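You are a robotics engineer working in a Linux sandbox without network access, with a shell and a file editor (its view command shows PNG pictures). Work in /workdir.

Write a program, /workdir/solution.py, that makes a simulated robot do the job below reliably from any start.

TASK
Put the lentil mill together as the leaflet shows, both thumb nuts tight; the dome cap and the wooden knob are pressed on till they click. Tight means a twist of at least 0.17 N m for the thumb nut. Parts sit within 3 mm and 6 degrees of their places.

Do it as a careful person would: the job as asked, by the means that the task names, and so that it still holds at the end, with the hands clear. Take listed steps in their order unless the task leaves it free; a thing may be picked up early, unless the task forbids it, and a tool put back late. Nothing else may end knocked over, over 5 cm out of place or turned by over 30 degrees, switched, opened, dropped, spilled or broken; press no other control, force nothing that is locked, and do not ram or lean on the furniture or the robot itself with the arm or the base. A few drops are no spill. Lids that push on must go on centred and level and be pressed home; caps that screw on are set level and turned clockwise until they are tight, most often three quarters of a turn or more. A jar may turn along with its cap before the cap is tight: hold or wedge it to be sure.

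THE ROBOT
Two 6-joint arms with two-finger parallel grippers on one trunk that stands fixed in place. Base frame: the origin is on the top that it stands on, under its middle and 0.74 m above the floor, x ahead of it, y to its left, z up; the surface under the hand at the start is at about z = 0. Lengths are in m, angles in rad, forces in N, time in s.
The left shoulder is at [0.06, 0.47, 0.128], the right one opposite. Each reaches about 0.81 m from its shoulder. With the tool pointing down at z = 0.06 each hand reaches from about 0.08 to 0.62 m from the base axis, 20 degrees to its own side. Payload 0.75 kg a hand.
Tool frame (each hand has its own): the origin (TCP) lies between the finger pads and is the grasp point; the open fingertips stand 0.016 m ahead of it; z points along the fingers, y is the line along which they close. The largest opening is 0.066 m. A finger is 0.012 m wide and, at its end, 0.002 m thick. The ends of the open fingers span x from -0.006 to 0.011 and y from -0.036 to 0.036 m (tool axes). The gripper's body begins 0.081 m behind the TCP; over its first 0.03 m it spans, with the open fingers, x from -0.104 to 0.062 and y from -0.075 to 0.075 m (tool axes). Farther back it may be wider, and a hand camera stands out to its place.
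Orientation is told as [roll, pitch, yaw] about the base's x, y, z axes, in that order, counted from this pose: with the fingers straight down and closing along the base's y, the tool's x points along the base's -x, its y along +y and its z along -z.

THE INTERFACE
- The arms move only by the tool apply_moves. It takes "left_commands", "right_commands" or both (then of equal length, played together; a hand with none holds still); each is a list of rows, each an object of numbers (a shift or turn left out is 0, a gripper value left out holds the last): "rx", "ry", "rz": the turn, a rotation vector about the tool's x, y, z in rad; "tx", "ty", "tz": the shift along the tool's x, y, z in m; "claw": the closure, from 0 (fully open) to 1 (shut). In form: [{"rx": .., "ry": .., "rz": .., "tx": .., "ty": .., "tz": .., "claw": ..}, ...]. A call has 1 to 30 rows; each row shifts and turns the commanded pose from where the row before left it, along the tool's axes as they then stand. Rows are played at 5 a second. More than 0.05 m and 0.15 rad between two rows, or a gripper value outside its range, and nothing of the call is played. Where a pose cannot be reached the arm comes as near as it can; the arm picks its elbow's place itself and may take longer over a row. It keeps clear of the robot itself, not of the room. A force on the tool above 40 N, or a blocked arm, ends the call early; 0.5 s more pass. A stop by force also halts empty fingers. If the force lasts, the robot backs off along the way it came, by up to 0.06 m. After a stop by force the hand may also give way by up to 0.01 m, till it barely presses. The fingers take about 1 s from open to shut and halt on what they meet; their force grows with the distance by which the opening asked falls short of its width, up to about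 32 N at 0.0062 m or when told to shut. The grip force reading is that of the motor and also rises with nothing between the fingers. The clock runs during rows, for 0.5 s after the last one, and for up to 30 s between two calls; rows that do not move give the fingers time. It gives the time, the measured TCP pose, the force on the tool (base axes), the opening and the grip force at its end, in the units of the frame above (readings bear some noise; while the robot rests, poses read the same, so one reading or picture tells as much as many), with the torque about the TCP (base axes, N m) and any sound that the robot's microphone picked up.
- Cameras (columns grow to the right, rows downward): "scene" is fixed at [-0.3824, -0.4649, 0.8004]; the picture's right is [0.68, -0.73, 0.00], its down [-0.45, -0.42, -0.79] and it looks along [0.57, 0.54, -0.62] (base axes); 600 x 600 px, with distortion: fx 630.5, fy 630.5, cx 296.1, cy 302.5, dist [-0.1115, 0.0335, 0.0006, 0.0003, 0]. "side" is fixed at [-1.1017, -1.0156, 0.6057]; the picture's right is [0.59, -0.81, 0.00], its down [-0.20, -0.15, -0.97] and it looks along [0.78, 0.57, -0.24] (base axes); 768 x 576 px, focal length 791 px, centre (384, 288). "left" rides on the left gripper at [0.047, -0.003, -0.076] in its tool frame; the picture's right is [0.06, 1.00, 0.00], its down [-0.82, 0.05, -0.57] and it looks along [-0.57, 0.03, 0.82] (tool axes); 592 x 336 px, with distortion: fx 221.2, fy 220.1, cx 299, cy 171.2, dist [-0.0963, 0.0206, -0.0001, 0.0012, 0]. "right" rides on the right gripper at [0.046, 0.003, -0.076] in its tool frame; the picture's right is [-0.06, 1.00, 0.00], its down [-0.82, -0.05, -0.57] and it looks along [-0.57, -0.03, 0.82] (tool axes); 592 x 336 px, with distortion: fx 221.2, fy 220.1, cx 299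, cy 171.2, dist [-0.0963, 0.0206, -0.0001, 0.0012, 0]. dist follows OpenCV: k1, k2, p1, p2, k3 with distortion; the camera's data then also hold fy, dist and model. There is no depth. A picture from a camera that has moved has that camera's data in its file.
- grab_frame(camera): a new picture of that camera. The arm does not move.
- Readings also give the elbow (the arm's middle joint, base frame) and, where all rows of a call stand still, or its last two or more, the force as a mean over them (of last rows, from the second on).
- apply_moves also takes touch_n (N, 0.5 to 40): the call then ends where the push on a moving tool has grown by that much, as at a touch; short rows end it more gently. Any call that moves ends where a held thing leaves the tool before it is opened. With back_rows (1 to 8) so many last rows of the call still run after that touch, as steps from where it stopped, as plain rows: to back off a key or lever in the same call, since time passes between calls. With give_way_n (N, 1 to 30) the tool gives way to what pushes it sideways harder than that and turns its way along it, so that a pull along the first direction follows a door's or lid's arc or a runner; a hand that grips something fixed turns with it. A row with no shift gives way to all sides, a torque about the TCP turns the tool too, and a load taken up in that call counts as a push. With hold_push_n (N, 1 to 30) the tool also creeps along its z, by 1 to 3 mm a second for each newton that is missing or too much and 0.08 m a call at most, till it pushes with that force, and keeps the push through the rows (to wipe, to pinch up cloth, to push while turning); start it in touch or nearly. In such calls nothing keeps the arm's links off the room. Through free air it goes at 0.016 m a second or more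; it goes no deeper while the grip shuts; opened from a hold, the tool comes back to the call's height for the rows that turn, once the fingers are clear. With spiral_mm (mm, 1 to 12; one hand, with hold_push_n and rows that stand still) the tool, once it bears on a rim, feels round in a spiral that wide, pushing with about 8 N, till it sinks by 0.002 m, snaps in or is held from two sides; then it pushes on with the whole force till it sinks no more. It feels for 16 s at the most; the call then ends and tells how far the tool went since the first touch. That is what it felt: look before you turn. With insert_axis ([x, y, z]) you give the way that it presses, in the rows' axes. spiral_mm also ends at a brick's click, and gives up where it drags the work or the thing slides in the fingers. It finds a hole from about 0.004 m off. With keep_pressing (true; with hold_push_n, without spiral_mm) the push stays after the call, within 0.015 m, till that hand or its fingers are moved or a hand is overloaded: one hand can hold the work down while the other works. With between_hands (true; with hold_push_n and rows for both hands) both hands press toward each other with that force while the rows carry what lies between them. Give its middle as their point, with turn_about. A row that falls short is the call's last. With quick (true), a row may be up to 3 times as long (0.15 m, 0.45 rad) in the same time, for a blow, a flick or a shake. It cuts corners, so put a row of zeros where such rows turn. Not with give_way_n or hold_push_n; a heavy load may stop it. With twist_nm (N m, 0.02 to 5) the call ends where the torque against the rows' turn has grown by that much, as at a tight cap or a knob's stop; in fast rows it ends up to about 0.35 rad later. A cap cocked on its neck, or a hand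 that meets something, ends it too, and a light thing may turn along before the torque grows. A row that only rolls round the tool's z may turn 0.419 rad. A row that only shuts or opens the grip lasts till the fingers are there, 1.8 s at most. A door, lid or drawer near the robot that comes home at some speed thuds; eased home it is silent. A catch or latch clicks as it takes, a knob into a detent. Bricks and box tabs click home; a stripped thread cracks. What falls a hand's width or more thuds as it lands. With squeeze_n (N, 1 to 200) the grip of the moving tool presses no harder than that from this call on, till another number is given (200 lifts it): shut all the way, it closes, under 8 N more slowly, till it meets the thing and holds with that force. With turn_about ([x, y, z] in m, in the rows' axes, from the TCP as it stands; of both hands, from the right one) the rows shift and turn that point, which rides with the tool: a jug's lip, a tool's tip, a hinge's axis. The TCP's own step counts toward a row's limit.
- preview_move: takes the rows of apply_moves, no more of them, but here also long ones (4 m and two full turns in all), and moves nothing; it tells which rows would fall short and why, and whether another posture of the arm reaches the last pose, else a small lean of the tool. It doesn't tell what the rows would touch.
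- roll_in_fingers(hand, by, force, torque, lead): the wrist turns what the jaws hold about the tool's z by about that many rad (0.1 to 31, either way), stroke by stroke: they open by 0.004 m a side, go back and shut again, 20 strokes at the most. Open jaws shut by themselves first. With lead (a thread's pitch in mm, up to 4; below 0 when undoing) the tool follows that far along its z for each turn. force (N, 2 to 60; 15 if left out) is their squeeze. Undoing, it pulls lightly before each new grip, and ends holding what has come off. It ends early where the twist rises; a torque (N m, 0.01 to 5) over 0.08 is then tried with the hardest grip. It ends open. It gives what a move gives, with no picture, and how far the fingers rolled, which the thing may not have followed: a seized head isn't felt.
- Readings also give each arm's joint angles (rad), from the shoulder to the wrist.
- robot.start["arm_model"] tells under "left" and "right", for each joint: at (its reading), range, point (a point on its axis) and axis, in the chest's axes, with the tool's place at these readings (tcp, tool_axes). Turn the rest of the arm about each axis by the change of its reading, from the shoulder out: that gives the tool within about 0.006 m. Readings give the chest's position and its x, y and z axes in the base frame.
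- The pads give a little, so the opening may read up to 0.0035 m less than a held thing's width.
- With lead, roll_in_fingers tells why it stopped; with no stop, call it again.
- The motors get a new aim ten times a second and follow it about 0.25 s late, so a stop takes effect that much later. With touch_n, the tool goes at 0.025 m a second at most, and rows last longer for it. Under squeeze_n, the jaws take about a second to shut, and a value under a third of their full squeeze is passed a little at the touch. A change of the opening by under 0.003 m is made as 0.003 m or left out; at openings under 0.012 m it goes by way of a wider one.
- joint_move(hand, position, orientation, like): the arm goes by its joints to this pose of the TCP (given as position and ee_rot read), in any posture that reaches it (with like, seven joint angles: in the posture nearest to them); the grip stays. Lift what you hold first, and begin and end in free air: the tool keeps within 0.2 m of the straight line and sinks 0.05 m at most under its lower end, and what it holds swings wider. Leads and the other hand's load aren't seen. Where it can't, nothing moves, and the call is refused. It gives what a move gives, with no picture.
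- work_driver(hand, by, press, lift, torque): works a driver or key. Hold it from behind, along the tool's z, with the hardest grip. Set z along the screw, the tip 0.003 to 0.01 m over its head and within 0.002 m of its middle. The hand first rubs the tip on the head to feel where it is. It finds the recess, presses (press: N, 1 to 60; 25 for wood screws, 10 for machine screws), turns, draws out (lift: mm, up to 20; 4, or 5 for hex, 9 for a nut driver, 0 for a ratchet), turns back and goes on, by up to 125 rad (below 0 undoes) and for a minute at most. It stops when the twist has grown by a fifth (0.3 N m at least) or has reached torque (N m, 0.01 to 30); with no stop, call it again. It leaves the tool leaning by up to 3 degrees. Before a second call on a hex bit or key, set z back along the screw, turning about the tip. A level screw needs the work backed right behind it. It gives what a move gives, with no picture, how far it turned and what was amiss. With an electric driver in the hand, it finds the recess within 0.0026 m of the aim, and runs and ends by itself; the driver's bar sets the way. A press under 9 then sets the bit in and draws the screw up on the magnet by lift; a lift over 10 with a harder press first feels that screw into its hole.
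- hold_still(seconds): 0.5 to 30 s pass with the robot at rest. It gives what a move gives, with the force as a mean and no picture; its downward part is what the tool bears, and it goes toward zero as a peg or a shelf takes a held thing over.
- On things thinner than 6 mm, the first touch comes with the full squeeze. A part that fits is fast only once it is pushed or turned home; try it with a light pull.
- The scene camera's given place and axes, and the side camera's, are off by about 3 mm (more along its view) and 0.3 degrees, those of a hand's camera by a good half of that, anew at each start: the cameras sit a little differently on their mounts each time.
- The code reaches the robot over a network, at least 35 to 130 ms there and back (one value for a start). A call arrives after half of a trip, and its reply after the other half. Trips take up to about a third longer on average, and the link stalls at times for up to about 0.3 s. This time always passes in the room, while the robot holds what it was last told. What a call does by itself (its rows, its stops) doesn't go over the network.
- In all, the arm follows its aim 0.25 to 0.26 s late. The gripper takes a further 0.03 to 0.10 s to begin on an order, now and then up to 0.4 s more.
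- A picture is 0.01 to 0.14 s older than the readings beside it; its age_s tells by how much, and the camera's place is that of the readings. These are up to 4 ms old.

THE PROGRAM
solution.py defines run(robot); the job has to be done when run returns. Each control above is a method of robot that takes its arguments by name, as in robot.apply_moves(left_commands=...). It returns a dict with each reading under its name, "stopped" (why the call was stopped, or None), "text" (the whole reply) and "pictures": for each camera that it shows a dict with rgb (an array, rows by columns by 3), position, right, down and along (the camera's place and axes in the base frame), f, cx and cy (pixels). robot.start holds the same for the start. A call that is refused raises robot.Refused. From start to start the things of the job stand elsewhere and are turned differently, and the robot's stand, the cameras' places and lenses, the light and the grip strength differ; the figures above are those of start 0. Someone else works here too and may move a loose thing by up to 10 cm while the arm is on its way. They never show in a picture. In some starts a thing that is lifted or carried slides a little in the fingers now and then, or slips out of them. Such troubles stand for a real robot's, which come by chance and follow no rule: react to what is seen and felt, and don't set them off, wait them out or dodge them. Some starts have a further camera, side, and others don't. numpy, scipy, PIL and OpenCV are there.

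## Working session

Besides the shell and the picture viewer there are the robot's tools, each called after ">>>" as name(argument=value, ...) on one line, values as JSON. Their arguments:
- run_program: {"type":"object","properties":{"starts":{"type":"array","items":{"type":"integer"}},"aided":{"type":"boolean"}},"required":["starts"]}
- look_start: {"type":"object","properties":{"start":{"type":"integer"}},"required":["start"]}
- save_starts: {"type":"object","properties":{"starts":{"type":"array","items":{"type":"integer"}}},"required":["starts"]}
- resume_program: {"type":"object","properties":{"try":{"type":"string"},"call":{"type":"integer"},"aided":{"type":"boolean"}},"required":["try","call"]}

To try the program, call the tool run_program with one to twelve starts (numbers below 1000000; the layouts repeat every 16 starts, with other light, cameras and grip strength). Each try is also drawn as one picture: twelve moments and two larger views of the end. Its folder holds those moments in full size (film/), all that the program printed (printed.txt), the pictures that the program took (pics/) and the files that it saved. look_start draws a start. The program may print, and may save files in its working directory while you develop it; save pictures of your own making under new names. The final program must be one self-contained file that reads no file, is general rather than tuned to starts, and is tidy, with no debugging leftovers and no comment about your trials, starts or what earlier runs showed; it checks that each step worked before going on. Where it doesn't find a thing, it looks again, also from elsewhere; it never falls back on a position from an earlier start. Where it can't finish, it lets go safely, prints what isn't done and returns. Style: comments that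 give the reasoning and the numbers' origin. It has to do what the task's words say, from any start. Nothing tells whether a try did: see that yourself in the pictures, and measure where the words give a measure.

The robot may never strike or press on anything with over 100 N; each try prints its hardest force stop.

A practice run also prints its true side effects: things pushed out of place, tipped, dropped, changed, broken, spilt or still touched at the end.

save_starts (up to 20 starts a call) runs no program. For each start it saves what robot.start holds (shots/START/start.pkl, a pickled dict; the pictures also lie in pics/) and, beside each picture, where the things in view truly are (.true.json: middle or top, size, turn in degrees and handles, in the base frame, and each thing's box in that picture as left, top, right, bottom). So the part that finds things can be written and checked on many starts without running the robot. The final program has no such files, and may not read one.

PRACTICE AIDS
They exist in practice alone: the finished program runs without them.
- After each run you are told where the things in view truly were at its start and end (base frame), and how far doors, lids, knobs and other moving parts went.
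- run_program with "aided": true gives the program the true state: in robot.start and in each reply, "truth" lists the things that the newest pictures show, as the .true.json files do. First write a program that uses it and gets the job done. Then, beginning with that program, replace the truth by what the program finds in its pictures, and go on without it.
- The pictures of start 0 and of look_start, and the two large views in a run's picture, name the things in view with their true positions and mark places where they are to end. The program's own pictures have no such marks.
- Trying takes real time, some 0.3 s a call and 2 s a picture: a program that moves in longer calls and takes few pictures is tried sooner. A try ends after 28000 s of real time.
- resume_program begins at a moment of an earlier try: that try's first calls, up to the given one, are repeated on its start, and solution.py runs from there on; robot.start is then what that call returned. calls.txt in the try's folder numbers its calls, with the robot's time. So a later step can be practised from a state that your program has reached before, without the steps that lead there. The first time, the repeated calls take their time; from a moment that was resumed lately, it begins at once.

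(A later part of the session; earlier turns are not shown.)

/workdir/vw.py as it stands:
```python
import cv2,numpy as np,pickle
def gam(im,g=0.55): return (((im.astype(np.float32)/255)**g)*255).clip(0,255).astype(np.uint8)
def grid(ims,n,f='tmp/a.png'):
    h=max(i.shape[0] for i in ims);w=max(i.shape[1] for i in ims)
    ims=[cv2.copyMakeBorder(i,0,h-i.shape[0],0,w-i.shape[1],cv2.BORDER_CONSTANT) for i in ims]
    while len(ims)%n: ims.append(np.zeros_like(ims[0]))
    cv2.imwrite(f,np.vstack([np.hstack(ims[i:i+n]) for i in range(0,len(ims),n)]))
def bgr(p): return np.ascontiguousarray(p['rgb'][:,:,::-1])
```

```bash
cd /workdir && cat src/f_arm.py src/b_models.py devlog.py
```

```text
# ----------------------------------------------------------------------------
# Moving an arm
# ----------------------------------------------------------------------------

class Trouble(Exception):
    """A step did not go as it should."""


class NotFound(Trouble):
    """A whole search was in vain."""


# A moving joint trails its aim by BAND (rad) for its friction, and by DROOP per N m of the arm's weight.
BAND = np.array([5.0, 11.0, 8.0, 2.5, 2.5, 5.0]) * 1e-3
DROOP = np.array([0.0, 2.8, 2.7, 10.0, 10.0, 0.0]) * 1e-3


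class Arm:
    """One arm. Goals are true poses; aim is the commanded pose, in the terms of the readings."""

    def __init__(self, robot, side, rig):
        self.robot, self.side, self.rig, self.chain = robot, side, rig, rig.chains[side]
        self.heard = ''   # the sounds since it was last cleared
        self.note(robot.start)
        self.held = self.hold = self.grip = None   # the part in the fingers, how it is held, its pose in the tool's frame
        self.trim = self.droop(self.q)   # what the aim needs beyond the friction, learnt on the spot
        self.lose_aim()
        # Out of the other arm's way and the cameras', the hand high in front of its own shoulder.
        self.home = self.need(frame((0.36, 0.96 * self.chain.shoulder[1], 0.27), hand_axes()))
        self.blank = Shot(robot.start['pictures'][side])   # tells what the camera would show from elsewhere
        self.blank.mask_fingers(inverse(rig.mounts[side]), FULL_OPENING)

    def note(self, reply):
        self.reply = reply
        joints = read_joints(reply, self.side)
        # The pose is read with more digits than the joints are.
        q = self.chain.solve(read_pose(reply, self.side), joints)
        self.q = q if q is not None and np.abs(q - joints).max() < 0.02 else joints
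        self.opening = reply[self.side + '_opening']
        self.force = np.array(reply[self.side + '_wrist_force'], float)
        self.twist = reply[self.side + '_torque'][2]
        self.listen(reply)

    def listen(self, reply):
        self.heard += reply.get('text', '').partition('heard:')[2].partition('\n')[0]

    @property
    def pose(self):
        return self.rig.tool(self.side, self.q)

    def droop(self, q):
        return -DROOP * self.rig.sag_rows(self.side, q).sum(1)

    def rough(self, goal, margin=0.04):
        """Readings for a true pose, good to a millimetre or two, or None within margin (rad) of out of reach."""
        wrist = 1 if goal[2, 2] < -0.3 else -1   # a level hand has its wrist bent upward
        q = self.chain.outline(goal, wrist)
        if q is None:
            return None
        q -= self.rig.errors(self.side)[:6]
        low, high = self.chain.range.T
        # The arm is straight at an elbow reading of 0.2; near that it is too weak outward.
        # It would meet the robot's body turned inward by over 1.345, or with the elbow folded to 2.6.
        good = q[0] < 1.335 - margin and 0.3 + 3 * margin < q[2] < 2.56 - margin and abs(q[3]) < 1.7 and wrist * q[4] > 0.15
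        return q if good and (q > low + 0.01 + margin).all() and (q < high - 0.01 - margin).all() else None

    def need(self, goal):
        """The exact readings for a true pose."""
        q = self.rough(goal, 0.0)
        if q is not None:
            offsets = self.rig.offsets(self.side, q)
            q = self.chain.solve(goal, q + offsets)
        if q is None:
            raise Trouble('a pose is out of reach')
        return q - offsets

    def play(self, path, width=None, **options):
        """Sends the aim through path (joint readings), one row each."""
        for first in range(0, len(path), 30):
            rows = []
            for q in path[first:first + 30]:
                step = gap(inverse(self.aim) @ self.chain.forward(q), np.eye(4))
                if abs(step[5]) > 0.15:
                    step[:5] = 0   # only a pure roll may be that long
                row = dict(zip(('tx', 'ty', 'tz', 'rx', 'ry', 'rz'), map(float, step)))
                if width is not None:
                    row['claw'] = float(np.clip(1 - width / FULL_OPENING, 0, 1))
                rows.append(row)
                self.aim, self.aim_q = self.aim @ nudge(np.eye(4), step), q
            self.note(self.robot.apply_moves(**{self.side + '_commands': rows}, **options))
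            log_move(self, path[first:first + 30], width)  # DEV
            if self.reply['stopped'] or 'out of reach' in self.reply['text']:
                self.lose_aim()
                if 'twist_nm' in options and any(why in self.reply['text'] for why in ('torque grew', 'left the tool')):
                    return   # a nut has come to its seat, or the fingers slip round it
                raise Trouble(self.reply['stopped'] or 'a move fell short')

    def lose_aim(self):
        """After a call that ended early: the aim is then the measured pose."""
        self.aim_q, self.aim = self.q, self.chain.forward(self.q)

    def anchor(self, goal=None):
        """Rows only shift the aim, and their sum drifts; a joint move, in free air, sets it outright."""
        q = self.q if goal is None else goal
        q = q + self.droop(q)
        aim = self.chain.forward(q)
        angles = Rotation.from_matrix(aim[:3, :3] @ HAND_DOWN).as_euler('xyz')
        self.note(self.robot.joint_move(hand=self.side, position=aim[:3, 3].tolist(), orientation=angles.tolist(),
                                        like=np.insert(q, 2, 0.0).tolist()))
        self.aim, self.aim_q, self.trim = aim, q, self.droop(q)

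    def pace(self, path, speed):
        """Rows along a path of joint readings: at most speed (m/s), eased at both ends."""
        path = np.array(path)
        poses = [self.chain.forward(q) for q in path]
        steps = np.array([gap(b, a) for a, b in zip(poses, poses[1:])])
        # In rows: 5 a second, each turning 0.12 rad at most (the limit is 0.15).
        length = np.r_[0, np.cumsum(np.maximum(np.linalg.norm(steps[:, :3], axis=1) / (speed / 5),
                                               np.linalg.norm(steps[:, 3:], axis=1) / 0.12) + 1e-9)]
        whole = max(1, int(np.ceil(length[-1])))
        shares = np.cumsum([0.5] + [1.0] * (whole - 1) + [0.35, 0.15] if whole > 1 else [0.7, 0.3])
        return np.array([np.interp(shares / shares[-1] * length[-1], length, column) for column in path.T]).T

    def swing(self, stops, speed=0.2, width=None):
        """Goes through the readings in stops, in straight lines of the joints."""
        corners = [self.aim_q] + [q + self.droop(q) for q in stops]
        path = np.vstack([corners[0]] + [np.linspace(a, b, 12)[1:] for a, b in zip(corners, corners[1:])])
        self.trim = self.droop(stops[-1])
        self.play(list(self.pace(path, speed)) + [path[-1]] * 2, width)

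    def line(self, start, goal):
        """The readings along a straight line between two true poses."""
        step = gap(goal, start)
        count = 2 + int(np.linalg.norm(step[:3]) / 0.01 + np.linalg.norm(step[3:]) / 0.1)
        path = np.array([self.need(nudge(start, share * step)) for share in np.linspace(0, 1, count)])
        if np.abs(np.diff(path, axis=0)).max() > 1:
            raise Trouble('a line leads across the end of the wrist\'s range')
        return path

    def glide(self, goal, speed=0.05, start=None, width=None, rest=1):
        """Goes straight to goal. Each joint's aim leads by its friction, so that all set off together."""
        path = self.line(self.pose if start is None else start, goal)
        rows = self.pace(path, speed)
        heading = np.diff(np.vstack([path[0], rows]), axis=0) / np.linalg.norm(
            np.diff(np.vstack([path[0], rows]), axis=0), axis=1, keepdims=True).clip(1e-9)
        # A joint that has next to no way to go gets no lead, and stays where it sticks.
        lead = BAND * np.clip(heading * np.linalg.norm(path[-1] - path[0]) / 0.002, -1, 1)
        rows = list(rows + lead + self.trim)
        self.play(rows + rows[-1:] * rest, width)

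    def arrive(self, goal, back, tolerance=1.6 * MM):
        """Glides to goal; if it ends too far off, it backs away by back and comes in again with a better aim."""
        self.glide(goal)
        for _ in range(3):
            miss = self.miss(goal, (0, 0, 0.01))
            log('   arrive', miss * 1e3, gap(goal, self.pose)[3:] * 1e3)  # DEV
            if np.abs(miss).max() < tolerance:
                break
            self.trim += 0.7 * (self.need(goal) - self.q).clip(-0.012, 0.012)
            self.glide(nudge(goal, np.r_[back, 0, 0, 0]), rest=0)
            self.glide(goal)

    def miss(self, goal, point):
        """Where point (tool's frame) should be, less where it is."""
        return apply(goal, point) - apply(self.pose, point)

    def settle(self, goal, point, tolerance, tries=8):
        """Brings point (tool's frame) sideways within tolerance of where goal has it.

        Sticking joints cannot make tiny steps, but they repeat a longer one well. So the arm backs off
        upward and comes in again the same way, with its last miss added to the aim.
        """
        q = self.need(goal)
        rising = np.sign(self.chain.jacobian(q)[1][2])
        away = np.where([0, 1, 1, 0, 0, 0], rising, 1.0)
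        for attempt in range(tries):
            far, near = q + self.trim + away * (BAND + 0.008), q + self.trim - away * BAND
            first = list(self.pace([self.aim_q, far], 0.08))
            self.play(first + [far + (near - far) * s for s in (0.5, 0.7, 0.85, 1.0, 1.0)] + [near + away * BAND / 2])
            miss = self.miss(goal, point)
            log('   settle', attempt, miss * 1e3)  # DEV
            self.trim += (q - self.q).clip(-0.015, 0.015) / (1.2 + 0.6 * attempt)
            if np.hypot(*miss[:2]) < tolerance and abs(miss[2]) < 2 * MM:
                return True
        return False

    def dip(self, depth, speed=0.015):
        """Lowers (or raises) the tool by the shoulder alone: level with the shoulder, that is straight down,
        and the other joints stay stuck just where they were set."""
        rate = self.chain.jacobian(self.q)[1][2, 1]
        start, end = self.aim_q.copy(), self.aim_q.copy()
        start[1] = self.q[1] + self.trim[1] - np.sign(rate * depth) * BAND[1]
        end[1] = start[1] - depth / rate
        self.play(list(np.linspace(start, end, 2 + int(abs(depth) / speed * 5))[1:]) + [end])

    def poise(self, goal, point, drop, tolerance):
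        """Sets the tool where a dip by drop will bring it to goal."""
        q = self.need(goal)
        q[1] += drop / self.chain.jacobian(q)[1][2, 1]
        hover = self.rig.tool(self.side, q)
        miss = self.miss(hover, point)
        if np.hypot(*miss[:2]) > tolerance or abs(miss[2]) > 0.0025 or np.abs(gap(hover, self.pose)[3:]).max() > 0.015:
            self.settle(hover, point, tolerance, 4)

    def feel(self, push, spiral):
        """Lets the robot rub the held part round on a rim (spiral, in mm) and push it in where it sinks."""
        self.note(self.robot.apply_moves(**{self.side + '_commands': [{}] * 5}, hold_push_n=push, spiral_mm=spiral,
                                         insert_axis=(-self.aim[2, :3]).tolist()))
        log('   felt', brief(self).split('left tool went')[-1])  # DEV
        self.lose_aim()

    def roll(self, wrist, step=0.4, **options):
        """Turns the last joint alone, to the reading wrist."""
        end = np.r_[self.aim_q[:5], wrist]
        self.play(list(np.linspace(self.aim_q, end, 2 + int(abs(wrist - self.aim_q[5]) / step))[1:]) + [end], **options)

    def relax(self):
        """Takes any push off, so that the hand stays where it is when the fingers open."""
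        self.play([self.q + self.trim])

    def fingers(self, width, squeeze=200):
        self.play([self.aim_q] * 3, width, squeeze_n=squeeze)

    def look(self):
        reply = self.robot.grab_frame(camera=self.side)
        self.listen(reply)
        shot = Shot(reply['pictures'][self.side])
        shot.truth = note_truth(reply)  # DEV
        q = self.chain.solve(shot.pose @ inverse(self.rig.mounts[self.side]), self.q)
        self.q = self.q if q is None else q
        shot.side, shot.q, shot.opening = self.side, self.q, self.opening
        self.rig.place(shot)
        return shot


# ----------------------------------------------------------------------------
# The mill and its parts, in mm as measured in close pictures. Each frame has z
# up from the thing's foot. The mill's x runs from the drawer's side to the
# back, its y along the two studs.
# ----------------------------------------------------------------------------

PLINTH = 8.0           # also the floor of the drawer's opening
DECK = 66.0            # top of the wooden body
FRONT = -52.0
STUD_Y = 70.0
POST_TOP = DECK + 20   # the hopper's ears lie here
STUD_TOP = DECK + 34.8
BEARING = DECK - 10    # the spindle's shoulder stands here
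BLOCK_TOP = 17.0       # and here in its wooden block
CRANK_LENGTH = 64.0


def mill_model():
    shapes = [
        Block((FRONT, -85, PLINTH), (-FRONT, 85, DECK), skip=('-z',), bore=20),
        Block((-61.5, -97.3, 0), (61.5, 97.3, PLINTH), skip=('+z',), pitch=6),
        Lathe([(41.9, DECK), (17.8, DECK), (17.8, DECK - 20)], rims=[0, 1], pitch=2.5),
        Lathe([(33, DECK), (33, DECK + 8), (26, DECK + 8), (26, DECK)], rims=[1, 2], slot=5, pitch=2.5),
        Lathe([(9, BEARING), (5.3, BEARING)]),
        Wire([(FRONT - 0.3, y, DECK + z) for y, z in ((22.2, -16.4), (22.2, -3.9), (-22.2, -3.9), (-22.2, -16.4))],
             pitch=2.5),
        Wire([(FRONT, y, z) for y, z in ((31, PLINTH), (31, 41.8), (-31, 41.8), (-31, PLINTH))], False, 2.5)]
    for side in (-1, 1):
        shapes.append(Lathe([(10.8, DECK), (8.8, DECK + 4), (8.9, POST_TOP + 0.2), (3, POST_TOP + 0.2), (3, STUD_TOP),
                             (0, STUD_TOP)], rims=[0, 2, 4], place=frame((0, side * STUD_Y * MM, 0))))
        shapes += [Wire([(end * 32.6, side * 5, DECK + 8), (end * 25.6, side * 5, DECK + 8)], False)
                   for end in (-1, 1)]
    return Model(*shapes)


def drawer_model():
    """Origin behind the front plate; x runs toward the back."""
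    return Model(
        Block((0, -28.1, 0), (87.2, -23.9, 31.8), skip=('+y', '-x', '+x')),
        Block((0, 23.9, 0), (87.2, 28.1, 31.8), skip=('-y', '-x', '+x')),
        Block((83, -28.1, 0), (87.2, 28.1, 31.8), skip=('-x',)),
        Wire([(3.8, -23.9, 31.8), (83, -23.9, 31.8), (83, 23.9, 31.8), (3.8, 23.9, 31.8)], pitch=3),
        Block((-5.6, -32.7, 0), (0, 32.7, 37.7)),
        Lathe([(4.5, 5.6), (4.5, 15.1), (8.4, 15.1), (8.4, 22.5), (0, 22.5)], rims=[2, 3],
              place=frame((0, 0, 19 * MM), turn((0, -np.pi / 2, 0)))))


def spindle_model():
    """Origin under its shoulder."""
    return Model(
        Lathe([(0, -12), (5, -12), (5, 0), (8, 0), (8, 10), (0, 10)], rims=[1, 3, 4], pitch=1),
        Block((-5, -5, 10), (5, 5, 25.9), 1),
        Lathe([(5, 25.9), (5, 76.3), (0, 76.3)], rims=[1]),
        Block((-3.5, -3.5, 76.3), (3.5, 3.5, 86.7), 1),
        Lathe([(2.3, 88.2), (2.3, 95.5), (1.8, 96), (0, 96)], rims=[0, 2], pitch=0.8))


def hopper_model():
    """The ears lie along x, the hub's two spokes along y."""
    ears = (-STUD_Y, STUD_Y)
    return Model(
        Lathe([(22.5, 3.5), (22.2, 12), (36.1, 36), (33.9, 36), (19.5, 12), (18.9, 3.5), (18.9, 0)],
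              rims=[0, 2, 3, 5], pitch=2),
        Plate((*ears, 8.9), [(-STUD_Y, 12.1), (0, 27), (STUD_Y, 12.1)], 0, 3.5, 2, bore=19.4),
        Lathe([(9.6, 26.2), (9.6, 36), (5.4, 36), (5.4, 26.2)], rims=[0, 1, 2]),
        *[Lathe([(3.35, 3.5), (3.35, 0)], rims=[0], place=frame((x * MM, 0, 0))) for x in ears],
        *[Block((-2.5, y, 31), (2.5, y + 20.4, 34.5), 2, skip=('-y', '+y')) for y in (-30, 9.6)])


def ring_model():
    """The lugs lie along x."""
    return Model(Lathe([(23.9, 0), (23.9, 19.9), (18.9, 19.9), (15.7, 0), (23.9, 0)], rims=range(4)),
                 Block((23.9, -4, 0), (31, 4, 6.8), 1.2, skip=('-x',)),
                 Block((-31, -4, 0), (-23.9, 4, 6.8), 1.2, skip=('+x',)))


def crank_model():
    """Origin in the square hole; x runs toward the pin."""
    return Model(Plate((0, CRANK_LENGTH, 5.5), [(0, 10.5), (CRANK_LENGTH, 8.9)], 6, 11.5),
                 Lathe([(0, 0), (10.5, 0), (10.5, 11.4)], rims=[1]),
                 Wire(square(3.72, 0), pitch=1), Wire(square(3.72, 11.5), pitch=1),
                 Lathe([(3.4, 0), (3.4, 11.5), (3.4, 24), (2.3, 25), (0, 25)], rims=[0, 1, 3], pitch=1,
                       place=frame((CRANK_LENGTH * MM, 0, 0))))


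def dome(height):
    return Lathe([(3, 0), (8.6, 0), (8.5, 8.6), (8, 10.4), (6.8, 12.8), (3.8, 14.5), (0, 15)], rims=[0, 1], pitch=0.7,
                 place=frame(height * MM * UP))


MILL = mill_model()
MILL_BOX = Block((-58, -92, 0), (58, 92, DECK + 8))
LEAFLET_SIZE = (154, 211, 261)   # a board that leans back; its upper corner from the middle of its lower edge
LEAFLET = Model(Wire(np.array(LEAFLET_SIZE) * [(0, -1, 0), (0, 1, 0), (1, 1, 1), (1, -1, 1)], pitch=6))
BLOCK = Model(Lathe([(27, -BLOCK_TOP), (27, 0), (0, 0)], rims=[0, 1], pitch=2))


# Leans of the hand about its closing axis, in the order tried: upright is best, leaning reaches farther.
LEANS = (0.0, -0.1, 0.1, -0.2, 0.2, -0.35, 0.35, -0.5, 0.5, -0.65, -0.8)


class Hold:
    """A way to hold a part: the pads close on point, across width, with the fingertips no lower than floor.

    spins lists the hand's headings in the part's frame, where only some will do. The point lies
    ahead of the wrist's axis, along the tool's x, by as much as the middle of the pads does.
    """

    def __init__(self, point, width, floor, spins=np.arange(24) * np.pi / 12, leans=LEANS, ahead=2.0):
        self.point, self.spins, self.leans = np.array(point) * MM, spins, leans
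        self.width, self.floor, self.ahead = width * MM, floor * MM, ahead * MM
        self.jaws = min(FULL_OPENING, self.width + 0.018)   # the opening with which the hand comes down

    def fits(self, opening):
        """Whether shut fingers that read opening have the part between them; the pads give by up to 3.5 mm."""
        return max(0.001, self.width - 0.005) < opening < self.width + 0.003


class Kind:
    """A sort of part. The first of its holds is for fitting it; the others will do for moving it about.

    fold is the order of its symmetry about z (0: round). After a fall it may also come to rest
    tilted about its y by one of tilts, or about its x by one of rolls (degrees).
    """

    def __init__(self, name, model, fold, *holds, tilts=(), rolls=()):
        self.name, self.model, self.fold = name, model, fold
        self.holds, self.hold = holds, holds[0]
        self.cloud = model.cloud()
        self.rests = [self.resting(turn(np.radians(t)))
                      for t in [(0, 0, 0)] + [(0, t, 0) for t in tilts] + [(t, 0, 0) for t in rolls]]

    def resting(self, R):
        """The pose with axes R in which it lies on the table, in the middle of its footprint."""
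        cloud = self.cloud @ R.T
        return frame(-cloud.min(0) - np.ptp(cloud, axis=0) * (0.5, 0.5, 0), R)

    def foot(self, place):
        return apply(place, self.cloud)[:, 2].min()

    def top(self, place):
        return apply(place, self.cloud)[:, 2].max()

    def grounded(self, place, like):
        """place, put back on what the part rests on at like."""
        place = upright(place) if stands(like) else place
        return lifted(place, self.foot(like) - self.foot(place))

    def turns(self, step=np.pi / 12):
        """The turns about z that leave it looking the same."""
        return np.arange(0, 2 * np.pi - 1e-6, 2 * np.pi / self.fold if self.fold else step)


ALONG, ACROSS = (0, np.pi), (np.pi / 2, -np.pi / 2)
# Only with the hand headed like the drawer does its camera show the mill's opening. Leaning
# forward, the fingers would meet the mill; leaning far back, the drawer's front plate.
DRAWER = Kind('flour drawer', drawer_model(), 1, Hold((19, 0, 20), 56.2, 10, (0,), (0, -0.1, -0.2)),
              *[Hold((x, 0, 20), 56.2, 10, ALONG) for x in (42, 72)], Hold((85.1, 0, 25), 4.2, 16, ACROSS),
              *[Hold((42, y, 25), 4.2, 16, ALONG) for y in (-26, 26)])
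DRAWER_KNOB = Hold((-19, 0, 19), 16.8, 0)
SPINDLE = Kind('spindle', spindle_model(), 4, Hold((0, 0, 58), 10, 40), tilts=[92.5])
CONE = Kind('cone burr', Model(Lathe([(0, 0), (14, 0), (14, 10), (10.2, 20), (0, 20)], rims=[1, 3]),
                               Wire(square(5.2, 0), pitch=1), Wire(square(5.2, 20), pitch=1)),
            4, Hold((0, 0, 8), 28.3, 2.5), tilts=[90, 111, 180])
# On the ring the fingertips stay clear of its seat's rim.
RING = Kind('ring burr', ring_model(), 2, Hold((0, 0, 15), 47.8, 11.5), rolls=[90, 180])
HOPPER = Kind('hopper', hopper_model(), 2, Hold((0, 0, 30), 19.2, 24, ACROSS), Hold((0, 0, 30), 19.2, 24))
# A nut is turned about the wrist's axis: the hand is upright, and the nut on that axis or nearly.
NUT = Kind('thumb nut', Model(Lathe([(3.6, 0), (6.8, 0), (6.8, 5), (11.7, 5), (11.7, 15), (3.1, 15), (3.6, 0)],
                                    rims=range(6), pitch=1)),
           0, Hold((0, 0, 15), 23.7, 7, leans=(0,), ahead=1.0), Hold((0, 0, 13), 23.7, 5), tilts=[45, 90, 180])
NUT_ON_STUD = Hold((0, 0, 15), 23.7, 8, ahead=0.0)
COLLAR = Kind('spacer collar', Model(Lathe([(10.55, 0), (10.55, 9.8), (5.15, 9.8), (5.15, 0), (10.55, 0)],
                                           rims=[0, 1, 2], pitch=1)), 0, Hold((0, 0, 7), 21, 2), tilts=[90])
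CRANK = Kind('mill crank', crank_model(), 1, Hold((25, 0, 8), 11, 2.5, ALONG), Hold((45, 0, 8), 11, 2.5, ALONG),
             Hold((0, 0, 8), 21, 2.5), Hold((CRANK_LENGTH, 0, 20), 6.8, 13.5), tilts=[190], rolls=[90, -90])
CAP = Kind('dome cap', Model(dome(0)), 0, Hold((0, 0, 6), 17, 2), tilts=[90, 180])
KNOB = Kind('wooden knob', Model(Lathe([(4.3, 0), (8.2, 0), (10.2, 6.4), (13.1, 14.7), (13.4, 21.6), (12, 23.7),
                                        (8, 29.2), (0, 29.2)], rims=[0, 1, 6], pitch=1)),
            0, Hold((0, 0, 18), 26.6, 11), tilts=[71, 88, 127, 180])
KNOB_HEIGHT = 0.0292
SPINDLE_IN_BLOCK = Model(*SPINDLE.model.shapes, *BLOCK.shapes)
CAPPED_CRANK = Model(*CRANK.model.shapes, dome(11.7))
CRANK_SAG = frame(R=turn((0, 0.05, 0)))   # the play on its square lets the crank hang by 3 degrees
PIN_TOP = np.array([CRANK_LENGTH, 0, 25]) * MM


def seat(x, y, z, yaw=0.0):
    return frame(np.array([x, y, z]) * MM, yaw=yaw)


# The leaflet's steps, with each part's place in the mill's frame. The crank points at the right-hand stud.
STEPS = [(DRAWER, seat(FRONT, 0, PLINTH)),
         (SPINDLE, seat(0, 0, BEARING)),
         (CONE, seat(0, 0, DECK)),
         (RING, seat(0, 0, DECK)),
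         (HOPPER, seat(0, 0, POST_TOP, np.pi / 2)),
         (NUT, seat(0, STUD_Y, POST_TOP + 3.5)),
         (NUT, seat(0, -STUD_Y, POST_TOP + 3.5)),
         (COLLAR, seat(0, 0, POST_TOP + 36)),
         (CRANK, seat(0, 0, BEARING + 76.7, -np.pi / 2)),
         (CAP, seat(0, 0, BEARING + 88)),
         (KNOB, seat(0, -CRANK_LENGTH - 1.2, BEARING + 85.2, -np.pi / 2))]

# For each part: how high over its seat it must arrive to clear what it goes onto, and the heights
# over its seat at which it meets a close fit (mm).
WAYS_IN = {SPINDLE: (32, (12,)),
           CONE: (86, (78, 66.3, 16)),
           RING: (86, (8,)),
           HOPPER: (66, (31.8, 20.1, 14.8)),
           NUT: (11.3, (11.3,)),
           COLLAR: (30, (22, 10.3)),
           CRANK: (19.7, (11.7,)),
           CAP: (8, (8,)),
           KNOB: (13.3, (13.3,))}


import pickle, time, traceback, base64, zlib
np.set_printoptions(suppress=True,precision=1,linewidth=250)
_LOG=open('dev.txt','w');TRUTH={}
def log(*a):
    print(*[(round(float(x),3) if isinstance(x,float) else x) for x in a],file=_LOG,flush=True)
def note_truth(reply):
    t=reply.get('truth')
    for x in t or []: TRUTH.setdefault(x['name'],[]).append(x)
    return t
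_N=[0]
def keep(shot,tag,**kw):
    if not hasattr(shot,'number'):
        _N[0]+=1;shot.number=_N[0]
        d={k:getattr(shot,k,None) for k in('focal','centre','dist','pose','side','q','opening','tool','number','truth')};d.update(kw,tag=tag,png=cv2.imencode('.png',shot.rgb)[1])
        with open('shots.pkl','ab') as f: pickle.dump(d,f)
def log_sight(tag,part,sight,shot,extra=''):
    name=part.kind.name if part else ''
    keep(shot,tag)
    with open('sights.pkl','ab') as f: pickle.dump((shot.number,tag,name,sight and sight.pose,sight and sight.score),f)
    t=[x for x in getattr(shot,'truth',None) or [] if x['name']==name]
    if t and sight: t=min(t,key=lambda x:np.linalg.norm(np.array(x['centre'])-(shot.tool[:3,3] if tag!='loose' else sight.place[:3,3])));t=f"T{[round(c*1000) for c in t['centre']]} {t['yaw']:.0f} {t['tilt']}"
    log(f'   #{shot.number}',tag,*((round(sight.score,2),sight.count) if sight else ('none',)),*([sight.place[:3,3]*1e3,round(np.degrees(yaw_of(sight.place)))] if sight and tag in('loose','held') else []),extra,t if t and tag in('loose','held') else '')
def log_move(arm,path,width):
    with open('moves.pkl','ab') as f: pickle.dump((arm.side,np.array(path),arm.q,arm.force,arm.opening,arm.held and arm.held.kind.name,arm.reply['time']),f)
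    if arm.reply['stopped'] or 'out of reach' in arm.reply['text']: log('   !!',brief(arm))
def brief(arm):
    return ' | '.join(l for l in arm.reply['text'].split('\n') if not l.startswith(('left_','right_','chest','time','left joints','right joints')))[:500]
def sound(arm): return brief(arm)
def tell(arm):
    shot=arm.look();keep(shot,'tell');names=('flour drawer',) if arm.held and arm.held.kind is DRAWER else ('spindle','mill crank','dome cap','wooden knob')
    return ' '.join(f"{t['name'].split()[-1][:2]}{[round(c*1000) for c in t['centre']]}{t['yaw']:.0f}/{t['tilt']}" for t in shot.truth or [] if t['name'] in names and t['centre'][2]>0.02).replace(', ',',')
class Counted:
    def __init__(s,r,n=0): s._r,s.n=r,n
    def __getattr__(s,k):
        f=getattr(s._r,k)
        if k in('start','Refused'): return f
        def g(**kw): s.n+=1;return f(**kw)
        return g
def checkpoint(job,tag,**kw):
    P=job.parts;d=dict(call=job.robot.n,tag=tag,kw=kw,start={k:v for k,v in job.start0.items() if k!='truth'},rig={k:getattr(job.rig,k) for k in('x','mill_guess','sights')},
      parts=[(p.seat,p.place,p.state,p.on_stud,p.tumbled) for p in P],job={k:getattr(job,k) for k in('leaflet','block')},
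      arms=[dict({k:getattr(a,k) for k in('q','aim','aim_q','trim','grip','home','opening','force')},held=a.held and P.index(a.held),hold=a.held and a.held.kind.holds.index(a.hold)) for a in(job.left,job.right)])
    d['start']['pictures']={k:dict(v,rgb=0*v['rgb']) for k,v in d['start']['pictures'].items()}
    with open('states.pkl','ab') as f: pickle.dump(d,f)
    log('   CHECK',tag,job.robot.n)
def restore(robot,blob):
    d=pickle.loads(zlib.decompress(base64.b64decode(blob)));K={k.name:k for k,_ in STEPS}
    class Rb: start=d['start']
    job=Job(Rb);job.start0=d['start'];job.robot=job.left.robot=job.right.robot=Counted(robot,d['call'])
    job.rig.__dict__.update(d['rig']);job.__dict__.update(d['job'])
    for p,x in zip(job.parts,d['parts']): p.seat,p.place,p.state,p.on_stud,p.tumbled=(*x,False)[:5]
    for a,x in zip((job.left,job.right),d['arms']):
        a.__dict__.update(x);a.held=None if x['held'] is None else job.parts[x['held']];a.hold=a.held and a.held.kind.holds[x['hold']]
    return job,d['kw']
KINDS={k.name:k for k,_ in STEPS}
def place_of(t):
    k=KINDS[t['name']];dy,dx={DRAWER:(90,-32),RING:(90,0),CRANK:(0,-31)}.get(k,(0,0))
    return frame([*t['centre'][:2],BLOCK_TOP*MM*(k is SPINDLE)],yaw=np.radians(t['yaw']+dy))@frame((dx*MM,0,0))
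def log_rig(job):
    rig=job.rig
    pickle.dump(({k:getattr(rig,k) for k in('x','mill_guess','sights')},job.leaflet,{k:v for k,v in job.robot.start.items() if k!='truth'}),open('rig.pkl','wb'))
    log('rig',np.degrees(rig.x[:6]),np.degrees(rig.x[15:21]),rig.mill[:3,3]*1e3,job.leaflet is not None and job.leaflet[:2,3]*1e3)
def log_found(chosen,shots):
    log('found',len(shots),' '.join(f"{l.kind.name.split()[-1 if l.kind not in(CONE,RING) else 0]}({l.place[0,3]*1e3:.0f},{l.place[1,3]*1e3:.0f}){l.score:.2f}/{l.weight:.1f}{'' if stands(l.place) else '^%.0f'%np.degrees(np.arccos(l.place[2,2].clip(-1,1)))}" for l in chosen))
def log_after(job,arm,part):
    if part.kind is not KNOB:
        shot=arm.look();s=job.sight_perched(shot,part);log_sight('after',part,s,shot,s and gap(s.place,job.rig.mill@part.seat)*1e3)
def log_round(job,part,n,troubled):
    if not hasattr(job,'start0'): job.start0=job.robot.start
    if max(a.reply['time'] for a in job.arms)>1900: raise Trouble('DEV time cap')
    if not troubled: checkpoint(job,part.kind.name+' '+part.state)
    log('STEP' if n==1 else 'ROUND',part.kind.name,part.state,n,max(a.reply['time'] for a in job.arms))
```

```bash
cd /workdir && grep -n -A60 "STEP mill crank" runs/023_start47/dev.txt | cut -c1-230 | head -150
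```

```text
289:STEP mill crank loose 1 844.4
290-  shift mill crank right 0 0.085 [215.6  27. ]
291-   #71 loose 0.58 226 [ 402.6 -201.5    1.8] -143  T[376, -219, 13] -143 0
292-   arrive [0.4 0.5 1.3] [-0.3 -0.9  1.3]
293-   opening 11.2 11.0 29.6
294-   #72 held 0.58 145 [ 402.3 -201.3    2.2] -143 [ 0.1 -0.4 -0.4 -0.1  2.7 -3.7] T[376, -219, 13] -143 0
295-   !! stopped in row 6 (right hand): the held thing left the tool; the commanded pose is now the measured one
296-TROUBLE stopped in row 6 (right hand): the held thing left the tool; the commanded pose is now the measured one ['advance:2524', 'fetch:2445', 'shift:2402', 'set_down:2030', 'travel:1372', 'swing:1061', 'play:1028']
297-ROUND mill crank held 2 862.8
298-   DROPPED mill crank [ 407.8 -196.   202.3]
299-   search 0 ['mill crank'] []
300-   tour right [ 380. -180.] 24.732 35.845
301-   search 1 [] [('mill crank', 49, 44, 100)]
302-   search 2 [] [('mill crank', 53, 123, 100)]
303-   search 3 [] []
304-found 3 crank(357,-216)0.58/2.0 cap(545,-195)0.70/0.4 knob(311,-149)0.66/1.7
305-   CHECK mill crank loose 486
306-ROUND mill crank loose 3 885.9
307-  shift mill crank right 0 0.615 [231.2  -0. ]
308-   #76 loose 0.58 250 [ 356.8 -216.2    1.8] 21  T[384, -204, 13] 21 0
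309-   arrive [0.9 1.5 2.8] [ 3.2 -4.3  0.6]
310-   arrive [ 0.2 -0.5 -1. ] [-2.7 -1.5  0.4]
311-   opening 11.2 11.0 30.3
312-   #77 held 0.56 227 [ 356.9 -215.6    2.2] 21 [-0.3 -0.5 -0.4  1.  -0.5  2.1] T[384, -203, 13] 21 0
313-   #78 held 0.57 225 [232.2   0.1  32. ] 179 [-0.1 -0.1  0.3  0.  -1.5 -1.5] T[196, 1, 44] 180 2
314-   set down [-0.7  1.  -0.4  0.3  1.2  3.2]
315-   CHECK mill crank missing 503
316-ROUND mill crank missing 4 921.3
317-   search 0 ['mill crank'] []
318-   tour left [200.   0.] 28.803 28.275
319-   search 1 [] [('mill crank', 66, 46, -98)]
320-   search 2 [] [('mill crank', 60, 118, 100)]
321-   search 3 [] []
322-found 3 crank(229,-3)0.62/2.0 cap(545,-195)0.70/0.4 knob(311,-149)0.69/0.5
323-   CHECK mill crank loose 517
324-ROUND mill crank loose 5 960.0
325-  plan mill crank 0.3 [array([  0. , 179.8]), array([  0. , -90.4])]
326-   #82 loose 0.6 280 [228.5  -3.8   0.5] -180  T[194, -2, 13] -180 0
327-   arrive [-0.3 -1.4 -0.2] [ 2.1 -3.3 -4.1]
328-   opening 11.2 11.0 29.8
329-   #83 held 0.52 218 [228.4  -3.1   0.5] -180 [-0.1 -1.  -0.  -0.7 -1.5 -4.9] T[194, -1, 13] -179 0
330-   CHECK mill crank held 528
331-ROUND mill crank held 6 988.1
332-   SLID 0.427
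333-   #84 held 0.58 217 [346.5  67.4 164.6] -91 [ 0.4 -0.   1.8  0.8 40.5  2.4] T[342, 37, 176] -91 2
334-   #84 aim 0.59 70 [ 0.2 -0.  -0.   0.   0.2 -0.2] 
335-   #85 held 0.59 217 [348.5  68.1 151.4] -90 [ 0.  -0.  -0.1  0.5  0.4 -0.4] T[345, 38, 164] -90 1
336-   #85 aim 0.56 64 [ 0.4 -0.  -0.2  0.   0.4 -0.3] 
337-   settle 0 [ 1.4 -1.4  1.4]
338-   settle 1 [-1.   0.6 -0.2]
339-   settle 2 [-1.  -0.3  0.1]
340-   settle 3 [-0.3 -0.8  0.8]
341-   over [  0.1   1.2  21.4 -14.4 -10.7   0.3]
342-   dipped [ 1.  -0.5 10.2 -1.9 -3.4  0.4] [ 1.3 -0.3  3.2] 
343-   felt  since the first touch: [0.0001, -0.0005, -0.0029]
344-   wiggle 0 [ 0.8 -1.5 -5.  -3.6  1.7  0.7] [-12.6  14.    6.2]
345-   sunk -3.0 [ 0.7 -1.6 -3.1 -1.4  3.6  1.4] [-13.1  15.7  -6.8] 
346-   SLID 0.297
347-   #86 held 0.58 210 [350.5  67.7 133.9] -90 [  1.   -0.2  -4.5   1.5 138.8 -10.4] T[347, 36, 142] -89 8
348-   CHECK dome cap loose 544
349-STEP dome cap loose 1 1031.6
```

```bash
cd /workdir && sed -n 349,460p runs/023_start47/dev.txt | cut -c1-260; cat v1.py; sed -n 1,80p lib2.py
```

```text
STEP dome cap loose 1 1031.6
  shift dome cap right 0 0.283 [220.  40.]
   #87 loose 0.51 105 [ 544.  -193.8    0.4] 0  T[542, -194, 7] 44 0
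   arrive [-0.5  0.7 -0.7] [ 2.8 -1.8  2.6]
   opening 16.0 17.0 29.8
   #88 held 0.7 52 [ 542.9 -195.4    0.7] 0 [ 1.3 -0.5 -0.4 -0.3  0.3 -0.6] T[541, -195, 7] 44 0
   tight route -0.99
   #89 held 0.58 52 [221.4  40.7  33.2] 30 [ 0.3 -0.1 -0.2 -0.1  1.2 -0. ] T[218, 41, 42] 76 1
   set down [-2.   1.5  1.  -1.  -2.3  1.7]
   CHECK dome cap loose 560
ROUND dome cap loose 2 1061.7
  plan dome cap 0.176 [array([   0. , -165.1]), array([  0. , -45.4])]
   #90 loose 0.77 105 [218.1  37.   -1.1] 30  T[216, 39, 7] 76 0
   #91 loose 0.77 104 [218.1  36.9  -1.1] 30  T[216, 39, 7] 76 0
   arrive [ 0.1 -0.2  0.7] [ 3.7 -1.8 -0.2]
   opening 16.0 17.0 30.1
   #92 held 0.83 51 [218.1  36.9  -0.3] 30 [ 0.  -0.8 -0.8 -0.3  0.5  0.3] T[216, 39, 7] 76 0
   CHECK dome cap held 572
ROUND dome cap held 3 1086.0
   #93 held 0.79 49 [346.4  67.7 169.3] 149 [ 0.8 -0.2  0.1 -0.2 -0.2  0. ] T[343, 69, 176] -171 1
   #93 aim 0.57 181 [ 0.2  0.2  0.2  0.3  0.1 -0.4] 
   #94 held 0.72 49 [348.7  69.1 153.8] 150 [ 0.  -0.1  0.  -0.1  0.   0. ] T[345, 70, 161] -170 0
   #94 aim 0.62 176 [-0.   0.2  0.1  0.1 -0.  -0.1] 
   over [ 0.3 -0.2  9.6  3.3  0.2 -0.2]
   dipped [-0.3 -0.3  1.8 14.1 10.2  1.5] [-1.3  1.6  1.7] 
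   felt  since the first touch: [0.0, -0.0002, -0.0009] | heard: snap | stopped in row 5 (left hand): it sank and bears again, or is held from two sides; the commanded pose is now the measured one
   pressed 8 [ 0.6 -1.6  0.7  3.8  3.8  3.1] [ 3.2 -4.9  4. ]  snap
   CHECK wooden knob loose 582
STEP wooden knob loose 1 1102.4
  shift wooden knob right 0 0.755 [220.  40.]
   #95 loose 0.72 144 [ 311.4 -148.9    0.5] 0  T[309, -148, 15] -154 0
   arrive [0.3 0.5 0.4] [-1.1 -2.8  3.6]
   opening 25.2 26.6 30.1
   #96 held 0.75 104 [ 311.1 -149.1    1.6] 0 [ 0.3 -0.5 -1.1 -0.2 -1.8  0.5] T[309, -148, 15] -154 0
   #97 held 0.72 100 [221.8  41.9  33.4] 0 [ 0.1 -0.  -0.1  0.5 -2.   0.1] T[218, 42, 47] -154 1
   set down [-0.6  0.8 -0.5  1.9 -2.4  2. ]
   CHECK wooden knob loose 598
ROUND wooden knob loose 2 1128.8
  plan wooden knob 0.756 [array([ -11.5, -150.1]), array([-11.5, -60.4])]
   #98 loose 0.63 169 [218.1  38.4   0.5] 0  T[215, 40, 15] -154 0
   #99 loose 0.65 169 [217.9  38.3   0.2] 0  T[215, 40, 15] -154 0
   arrive [ 0.7 -0.4  0.8] [-5.9 -2.5  3. ]
   opening 24.8 26.6 30.4
   #100 held 0.66 117 [218.5  37.5   0.4] -2 [ 0.  -0.9 -0.2 -0.3 -3.  33.3] T[215, 39, 15] -153 0
   CHECK wooden knob held 610
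ROUND wooden knob held 3 1150.7
   SLID 0.652
   #101 held 0.79 118 [345.9   4.3 170.6] 90 [ -0.9  -0.   -1.4   0.7 -39.4  -4.8] T[341, 6, 185] -61 1
   #101 aim 0.49 74 [ 0.7  0.2 -0.1 -0.1  0.7  0.6] 
   #101 crank 0.34 211 [ 0.8 -0.4  0.3 -2.6  3.7 97.6] 
TROUBLE the crank is not made out ['advance:2519', 'lower:2117', 'take_aim:2076', 'sight_crank:2088']
ROUND wooden knob held 4 1156.8
   #102 held 0.77 115 [346.2   5.4 170.7] 90 [-0.  -0.   0.1  0.6  1.7 -3.6] T[342, 7, 185] -61 1
   #103 held 0.76 115 [222.9 159.6  23. ] 90 [ 0.1  0.  -0.   0.2  0.8 -1.4] T[220, 161, 37] -61 2
   set down [ 0.  -0.4  2.7 -7.5 -8.  -2.5]
  plan wooden knob 0.622 [array([ -11.5, -104.9]), array([-11.5, -60.4])]
   #104 loose 0.62 165 [220.6 160.    0.3] 90  T[218, 162, 15] -60 0
   arrive [ 0.2 -0.3  1.2] [-2.4 -4.   0.8]
   opening 25.2 26.6 30.3
   #105 held 0.75 116 [220.6 160.1   0.1] 88 [ 0.1 -0.7  0.1 -0.4 -2.1 39.9] T[218, 162, 15] -60 0
   CHECK wooden knob held 630
ROUND wooden knob held 5 1179.7
   #106 held 0.77 115 [349.3   4.9 169.3] 135 [-0.2 -0.   0.2  0.2 -8.3 -0.3] T[345, 7, 184] -13 0
   #106 aim 0.5 72 [ 0.6 -0.1  0.1 -0.   0.6  0.5] 
   #106 crank 0.33 196 [  0.6  -0.6   0.8  -9.5  -1.2 136. ] 
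TROUBLE the crank is not made out ['advance:2519', 'lower:2117', 'take_aim:2076', 'sight_crank:2088']
ROUND wooden knob held 6 1184.0
   #107 held 0.78 115 [348.7   5.9 169.5] 135 [-0.1 -0.   0.   0.2 -4.1 -1.1] T[345, 7, 184] -13 0
   #108 held 0.76 115 [221.3 -43.2  32.7] 120 [ 0.  -0.  -0.1  0.4 -0.3 -2.6] T[218, -41, 47] -28 0
   set down [ 0.3  0.  -0.5  4.1  3.2  0.8]
  plan wooden knob 0.715 [array([ -11.5, -150. ]), array([-11.5, -60.4])]
   #109 loose 0.62 157 [220.5 -40.    0.3] 120  T[217, -38, 15] -28 0
   arrive [ 0.9 -0.2  0.2] [-2.2  3.5  0.8]
   opening 24.8 26.6 29.4
   #110 held 0.66 114 [220.5 -40.2   0.4] 118 [-0.1 -0.8 -0.1 -0.3 -3.3 33. ] T[217, -38, 15] -28 0
   CHECK wooden knob held 650
ROUND wooden knob held 7 1208.5
   #111 held 0.77 114 [346.    3.4 169.3] -151 [-0.3 -0.   0.2  0.2 -7.2 -0.5] T[342, 5, 184] 63 0
   #111 aim 0.5 72 [ 0.7  0.1 -0.  -0.2  0.7  0.7] 
   #111 crank 0.33 205 [  0.6  -0.4   0.4  -3.1   3.4 100.5] 
TROUBLE the crank is not made out ['advance:2519', 'lower:2117', 'take_aim:2076', 'sight_crank:2088']
ROUND wooden knob held 8 1214.8
   #112 held 0.79 114 [346.4   4.2 170.9] -151 [-0.1 -0.  -0.   0.2 -4.4 -1. ] T[342, 6, 185] 63 0
   #113 held 0.72 115 [222.9 159.7  23.1] -150 [ 0.1 -0.  -0.   0.1 -2.1 -0.5] T[220, 162, 38] 64 1
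   set down [-0.9 -0.   0.2  0.6 -1.8 -3.1]
  plan wooden knob 0.623 [array([ -11.5, -104.8]), array([-11.5, -60.4])]
   #114 loose 0.61 171 [221.3 160.3   0.5] -150  T[218, 162, 15] 67 0
   arrive [ 0.1 -0.   1.2] [-1.2 -0.4 -2.4]
   opening 25.2 26.6 29.9
   #115 held 0.71 116 [221.5 160.2   0.4] -153 [-0.1 -0.7  0.1 -0.5 -2.8 50.1] T[219, 162, 15] 67 0
   CHECK wooden knob held 670
ROUND wooden knob held 9 1238.2
   #116 held 0.73 117 [349.8   6.5 170.1] -105 [-0.1 -0.  -0.1  0.6 -6.6 -2.8] T[345, 8, 185] 117 1
   #116 aim 0.48 73 [ 0.7  0.   0.  -0.1  0.7  0.6] 
   #116 crank 0.36 196 [  0.7  -0.5   0.5  -5.8   1.4 102. ] 
   #117 held 0.76 118 [356.5   3.  158.7] -105 [ 0.  -0.  -0.2  0.6 -3.9 -3.4] T[352, 4, 173] 117 1
   #117 aim 0.46 64 [ 0.4  0.2 -0.  -0.2  0.3  0.4] 
   #117 crank 0.22 152 [  0.5  -0.5   0.3  -2.9   0.8 126.1] 
TROUBLE the crank is not made out ['advance:2519', 'lower:2121', 'take_aim:2076', 'sight_crank:2088']
ROUND wooden knob held 10 1245.0
   #118 held 0.76 115 [356.3   3.7 158.7] -105 [ 0.   0.  -0.1  0.2 -3.1 -0.9] T[352, 5, 173] 117 1
   #119 held 0.74 117 [222.2 -42.7  32. ] -120 [-0.  -0.1 -0.   0.7 -1.8 -4.2] T[218, -40, 46] 102 1
   set down [-0.3  0.2 -0.6  5.5  1.2  3. ]
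  plan wooden knob 0.622 [array([ -11.5, -120.2]), array([-11.5, -30.4])]
   #120 loose 0.69 167 [221.2 -40.5   0.3] -120  T[218, -38, 15] 102 0
   arrive [-0.2  0.1  0.2] [-2.9 -0.1  3.7]
   opening 25.2 26.6 30.2
   #121 held 0.76 114 [221.  -40.2   0.4] -122 [ 0.1 -0.8 -0.2 -0.3 -2.7 33.6] T[218, -38, 15] 102 0
   CHECK wooden knob held 693
ROUND wooden knob held 11 1269.3
   #122 held 0.69 113 [345.    4.8 169. ] -30 [ 0.  -0.1 -0.1  1.1 -2.6 -7.7] T[341, 6, 183] -167 0
   #122 aim 0.67 89 [ 0.5  0.3  0.5 -0.   0.2  0.7] 
from lib2 import *
def show(run,nums,k=1,crop=None,g=0.7,models=True):
    D={d['number']:d for d in loadall(f'runs/{run}/shots.pkl') if d['number'] in nums};SG=loadall(f'runs/{run}/sights.pkl');ims=[]
    for n in nums:
        s=mkshot(D[n]);items=[(MODELS[nm] if tag not in('mill','aim') else MILL,p) for num,tag,nm,p,sc in SG if num==n and p is not None and tag not in('mill','aim')] if models else []
        im=draw(s,items,k,g)
        if crop: x0,y0,x1,y1=crop;im=np.ascontiguousarray(im[y0*k:y1*k,x0*k:x1*k]);cv2.putText(im,f'{run[-2:]}#{n}',(5,20),0,0.6,(0,255,255),2)
        ims.append(im)
    return ims
if __name__=='__main__':
    # v1.py k crop cols run:n,n run:n
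    k=int(sys.argv[1]);crop=None if sys.argv[2]=='-' else tuple(map(int,sys.argv[2].split(',')));ims=[]
    for a in sys.argv[4:]:
        run,nums=a.split(':')[:2];ims+=show(run,[int(x) for x in nums.split(',')],k,crop,models=len(a.split(':'))<3)
    grid(ims,int(sys.argv[3]))
import pickle,sys,numpy as np,glob,cv2;cv2.setNumThreads(1)
exec(''.join(open(f).read() for f in sorted(glob.glob('/workdir/src/[a-y]_*.py'))))
np.set_printoptions(suppress=True,precision=3,linewidth=200)
def loadall(p):
    o=[]
    with open(p,'rb') as f:
        while 1:
            try:o.append(pickle.load(f))
            except EOFError: return o
st=pickle.load(open('/workdir/shots/0/start.pkl','rb'));ch={s:Chain(st,s) for s in SIDES}
def log(*a): pass
from vw import grid,gam
def mkshot(d):
    s=Shot.__new__(Shot);s.rgb=cv2.imdecode(d['png'],1);s.image=cv2.GaussianBlur(s.rgb.astype(np.float32),(0,0),0.6)
    for k in('focal','centre','dist','pose','side','q','opening','tool','number','truth','tag'): setattr(s,k,d.get(k))
    s.free=np.ones(s.rgb.shape[:2],bool);s.field=s.tinted=None
    if s.side: s.mask_fingers(inverse(s.pose)@s.tool,s.opening)
    return s
def shots_of(run): return {d['number']:mkshot(d) for d in loadall(f'/workdir/runs/{run}/shots.pkl')}
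def draw(s,items,k=1,g=0.7):
    im=cv2.resize(gam(np.ascontiguousarray(s.rgb[:,:,::-1]),g),None,fx=k,fy=k,interpolation=cv2.INTER_CUBIC)
    for n,(model,pose) in enumerate(items):
        for u,v in Outline(s,model,pose).pixels: im[int((v+.5)*k),int((u+.5)*k)]=[(0,255,0),(255,0,255),(0,255,255),(255,255,0)][n%4]
    cv2.putText(im,str(s.number),(5,20),0,0.6,(0,255,255),2)
    return im
MODELS={k.name:k.model for k,_ in STEPS};MODELS['']=MILL
def shots_in(run,lo=0,hi=10**9,tags=None):
    o={}
    with open(f'/workdir/runs/{run}/shots.pkl','rb') as f:
        while 1:
            try: d=pickle.load(f)
            except EOFError: return o
            if d['number']>hi: return o
            if d['number']>=lo and (tags is None or d['tag'] in tags): o[d['number']]=mkshot(d)
```

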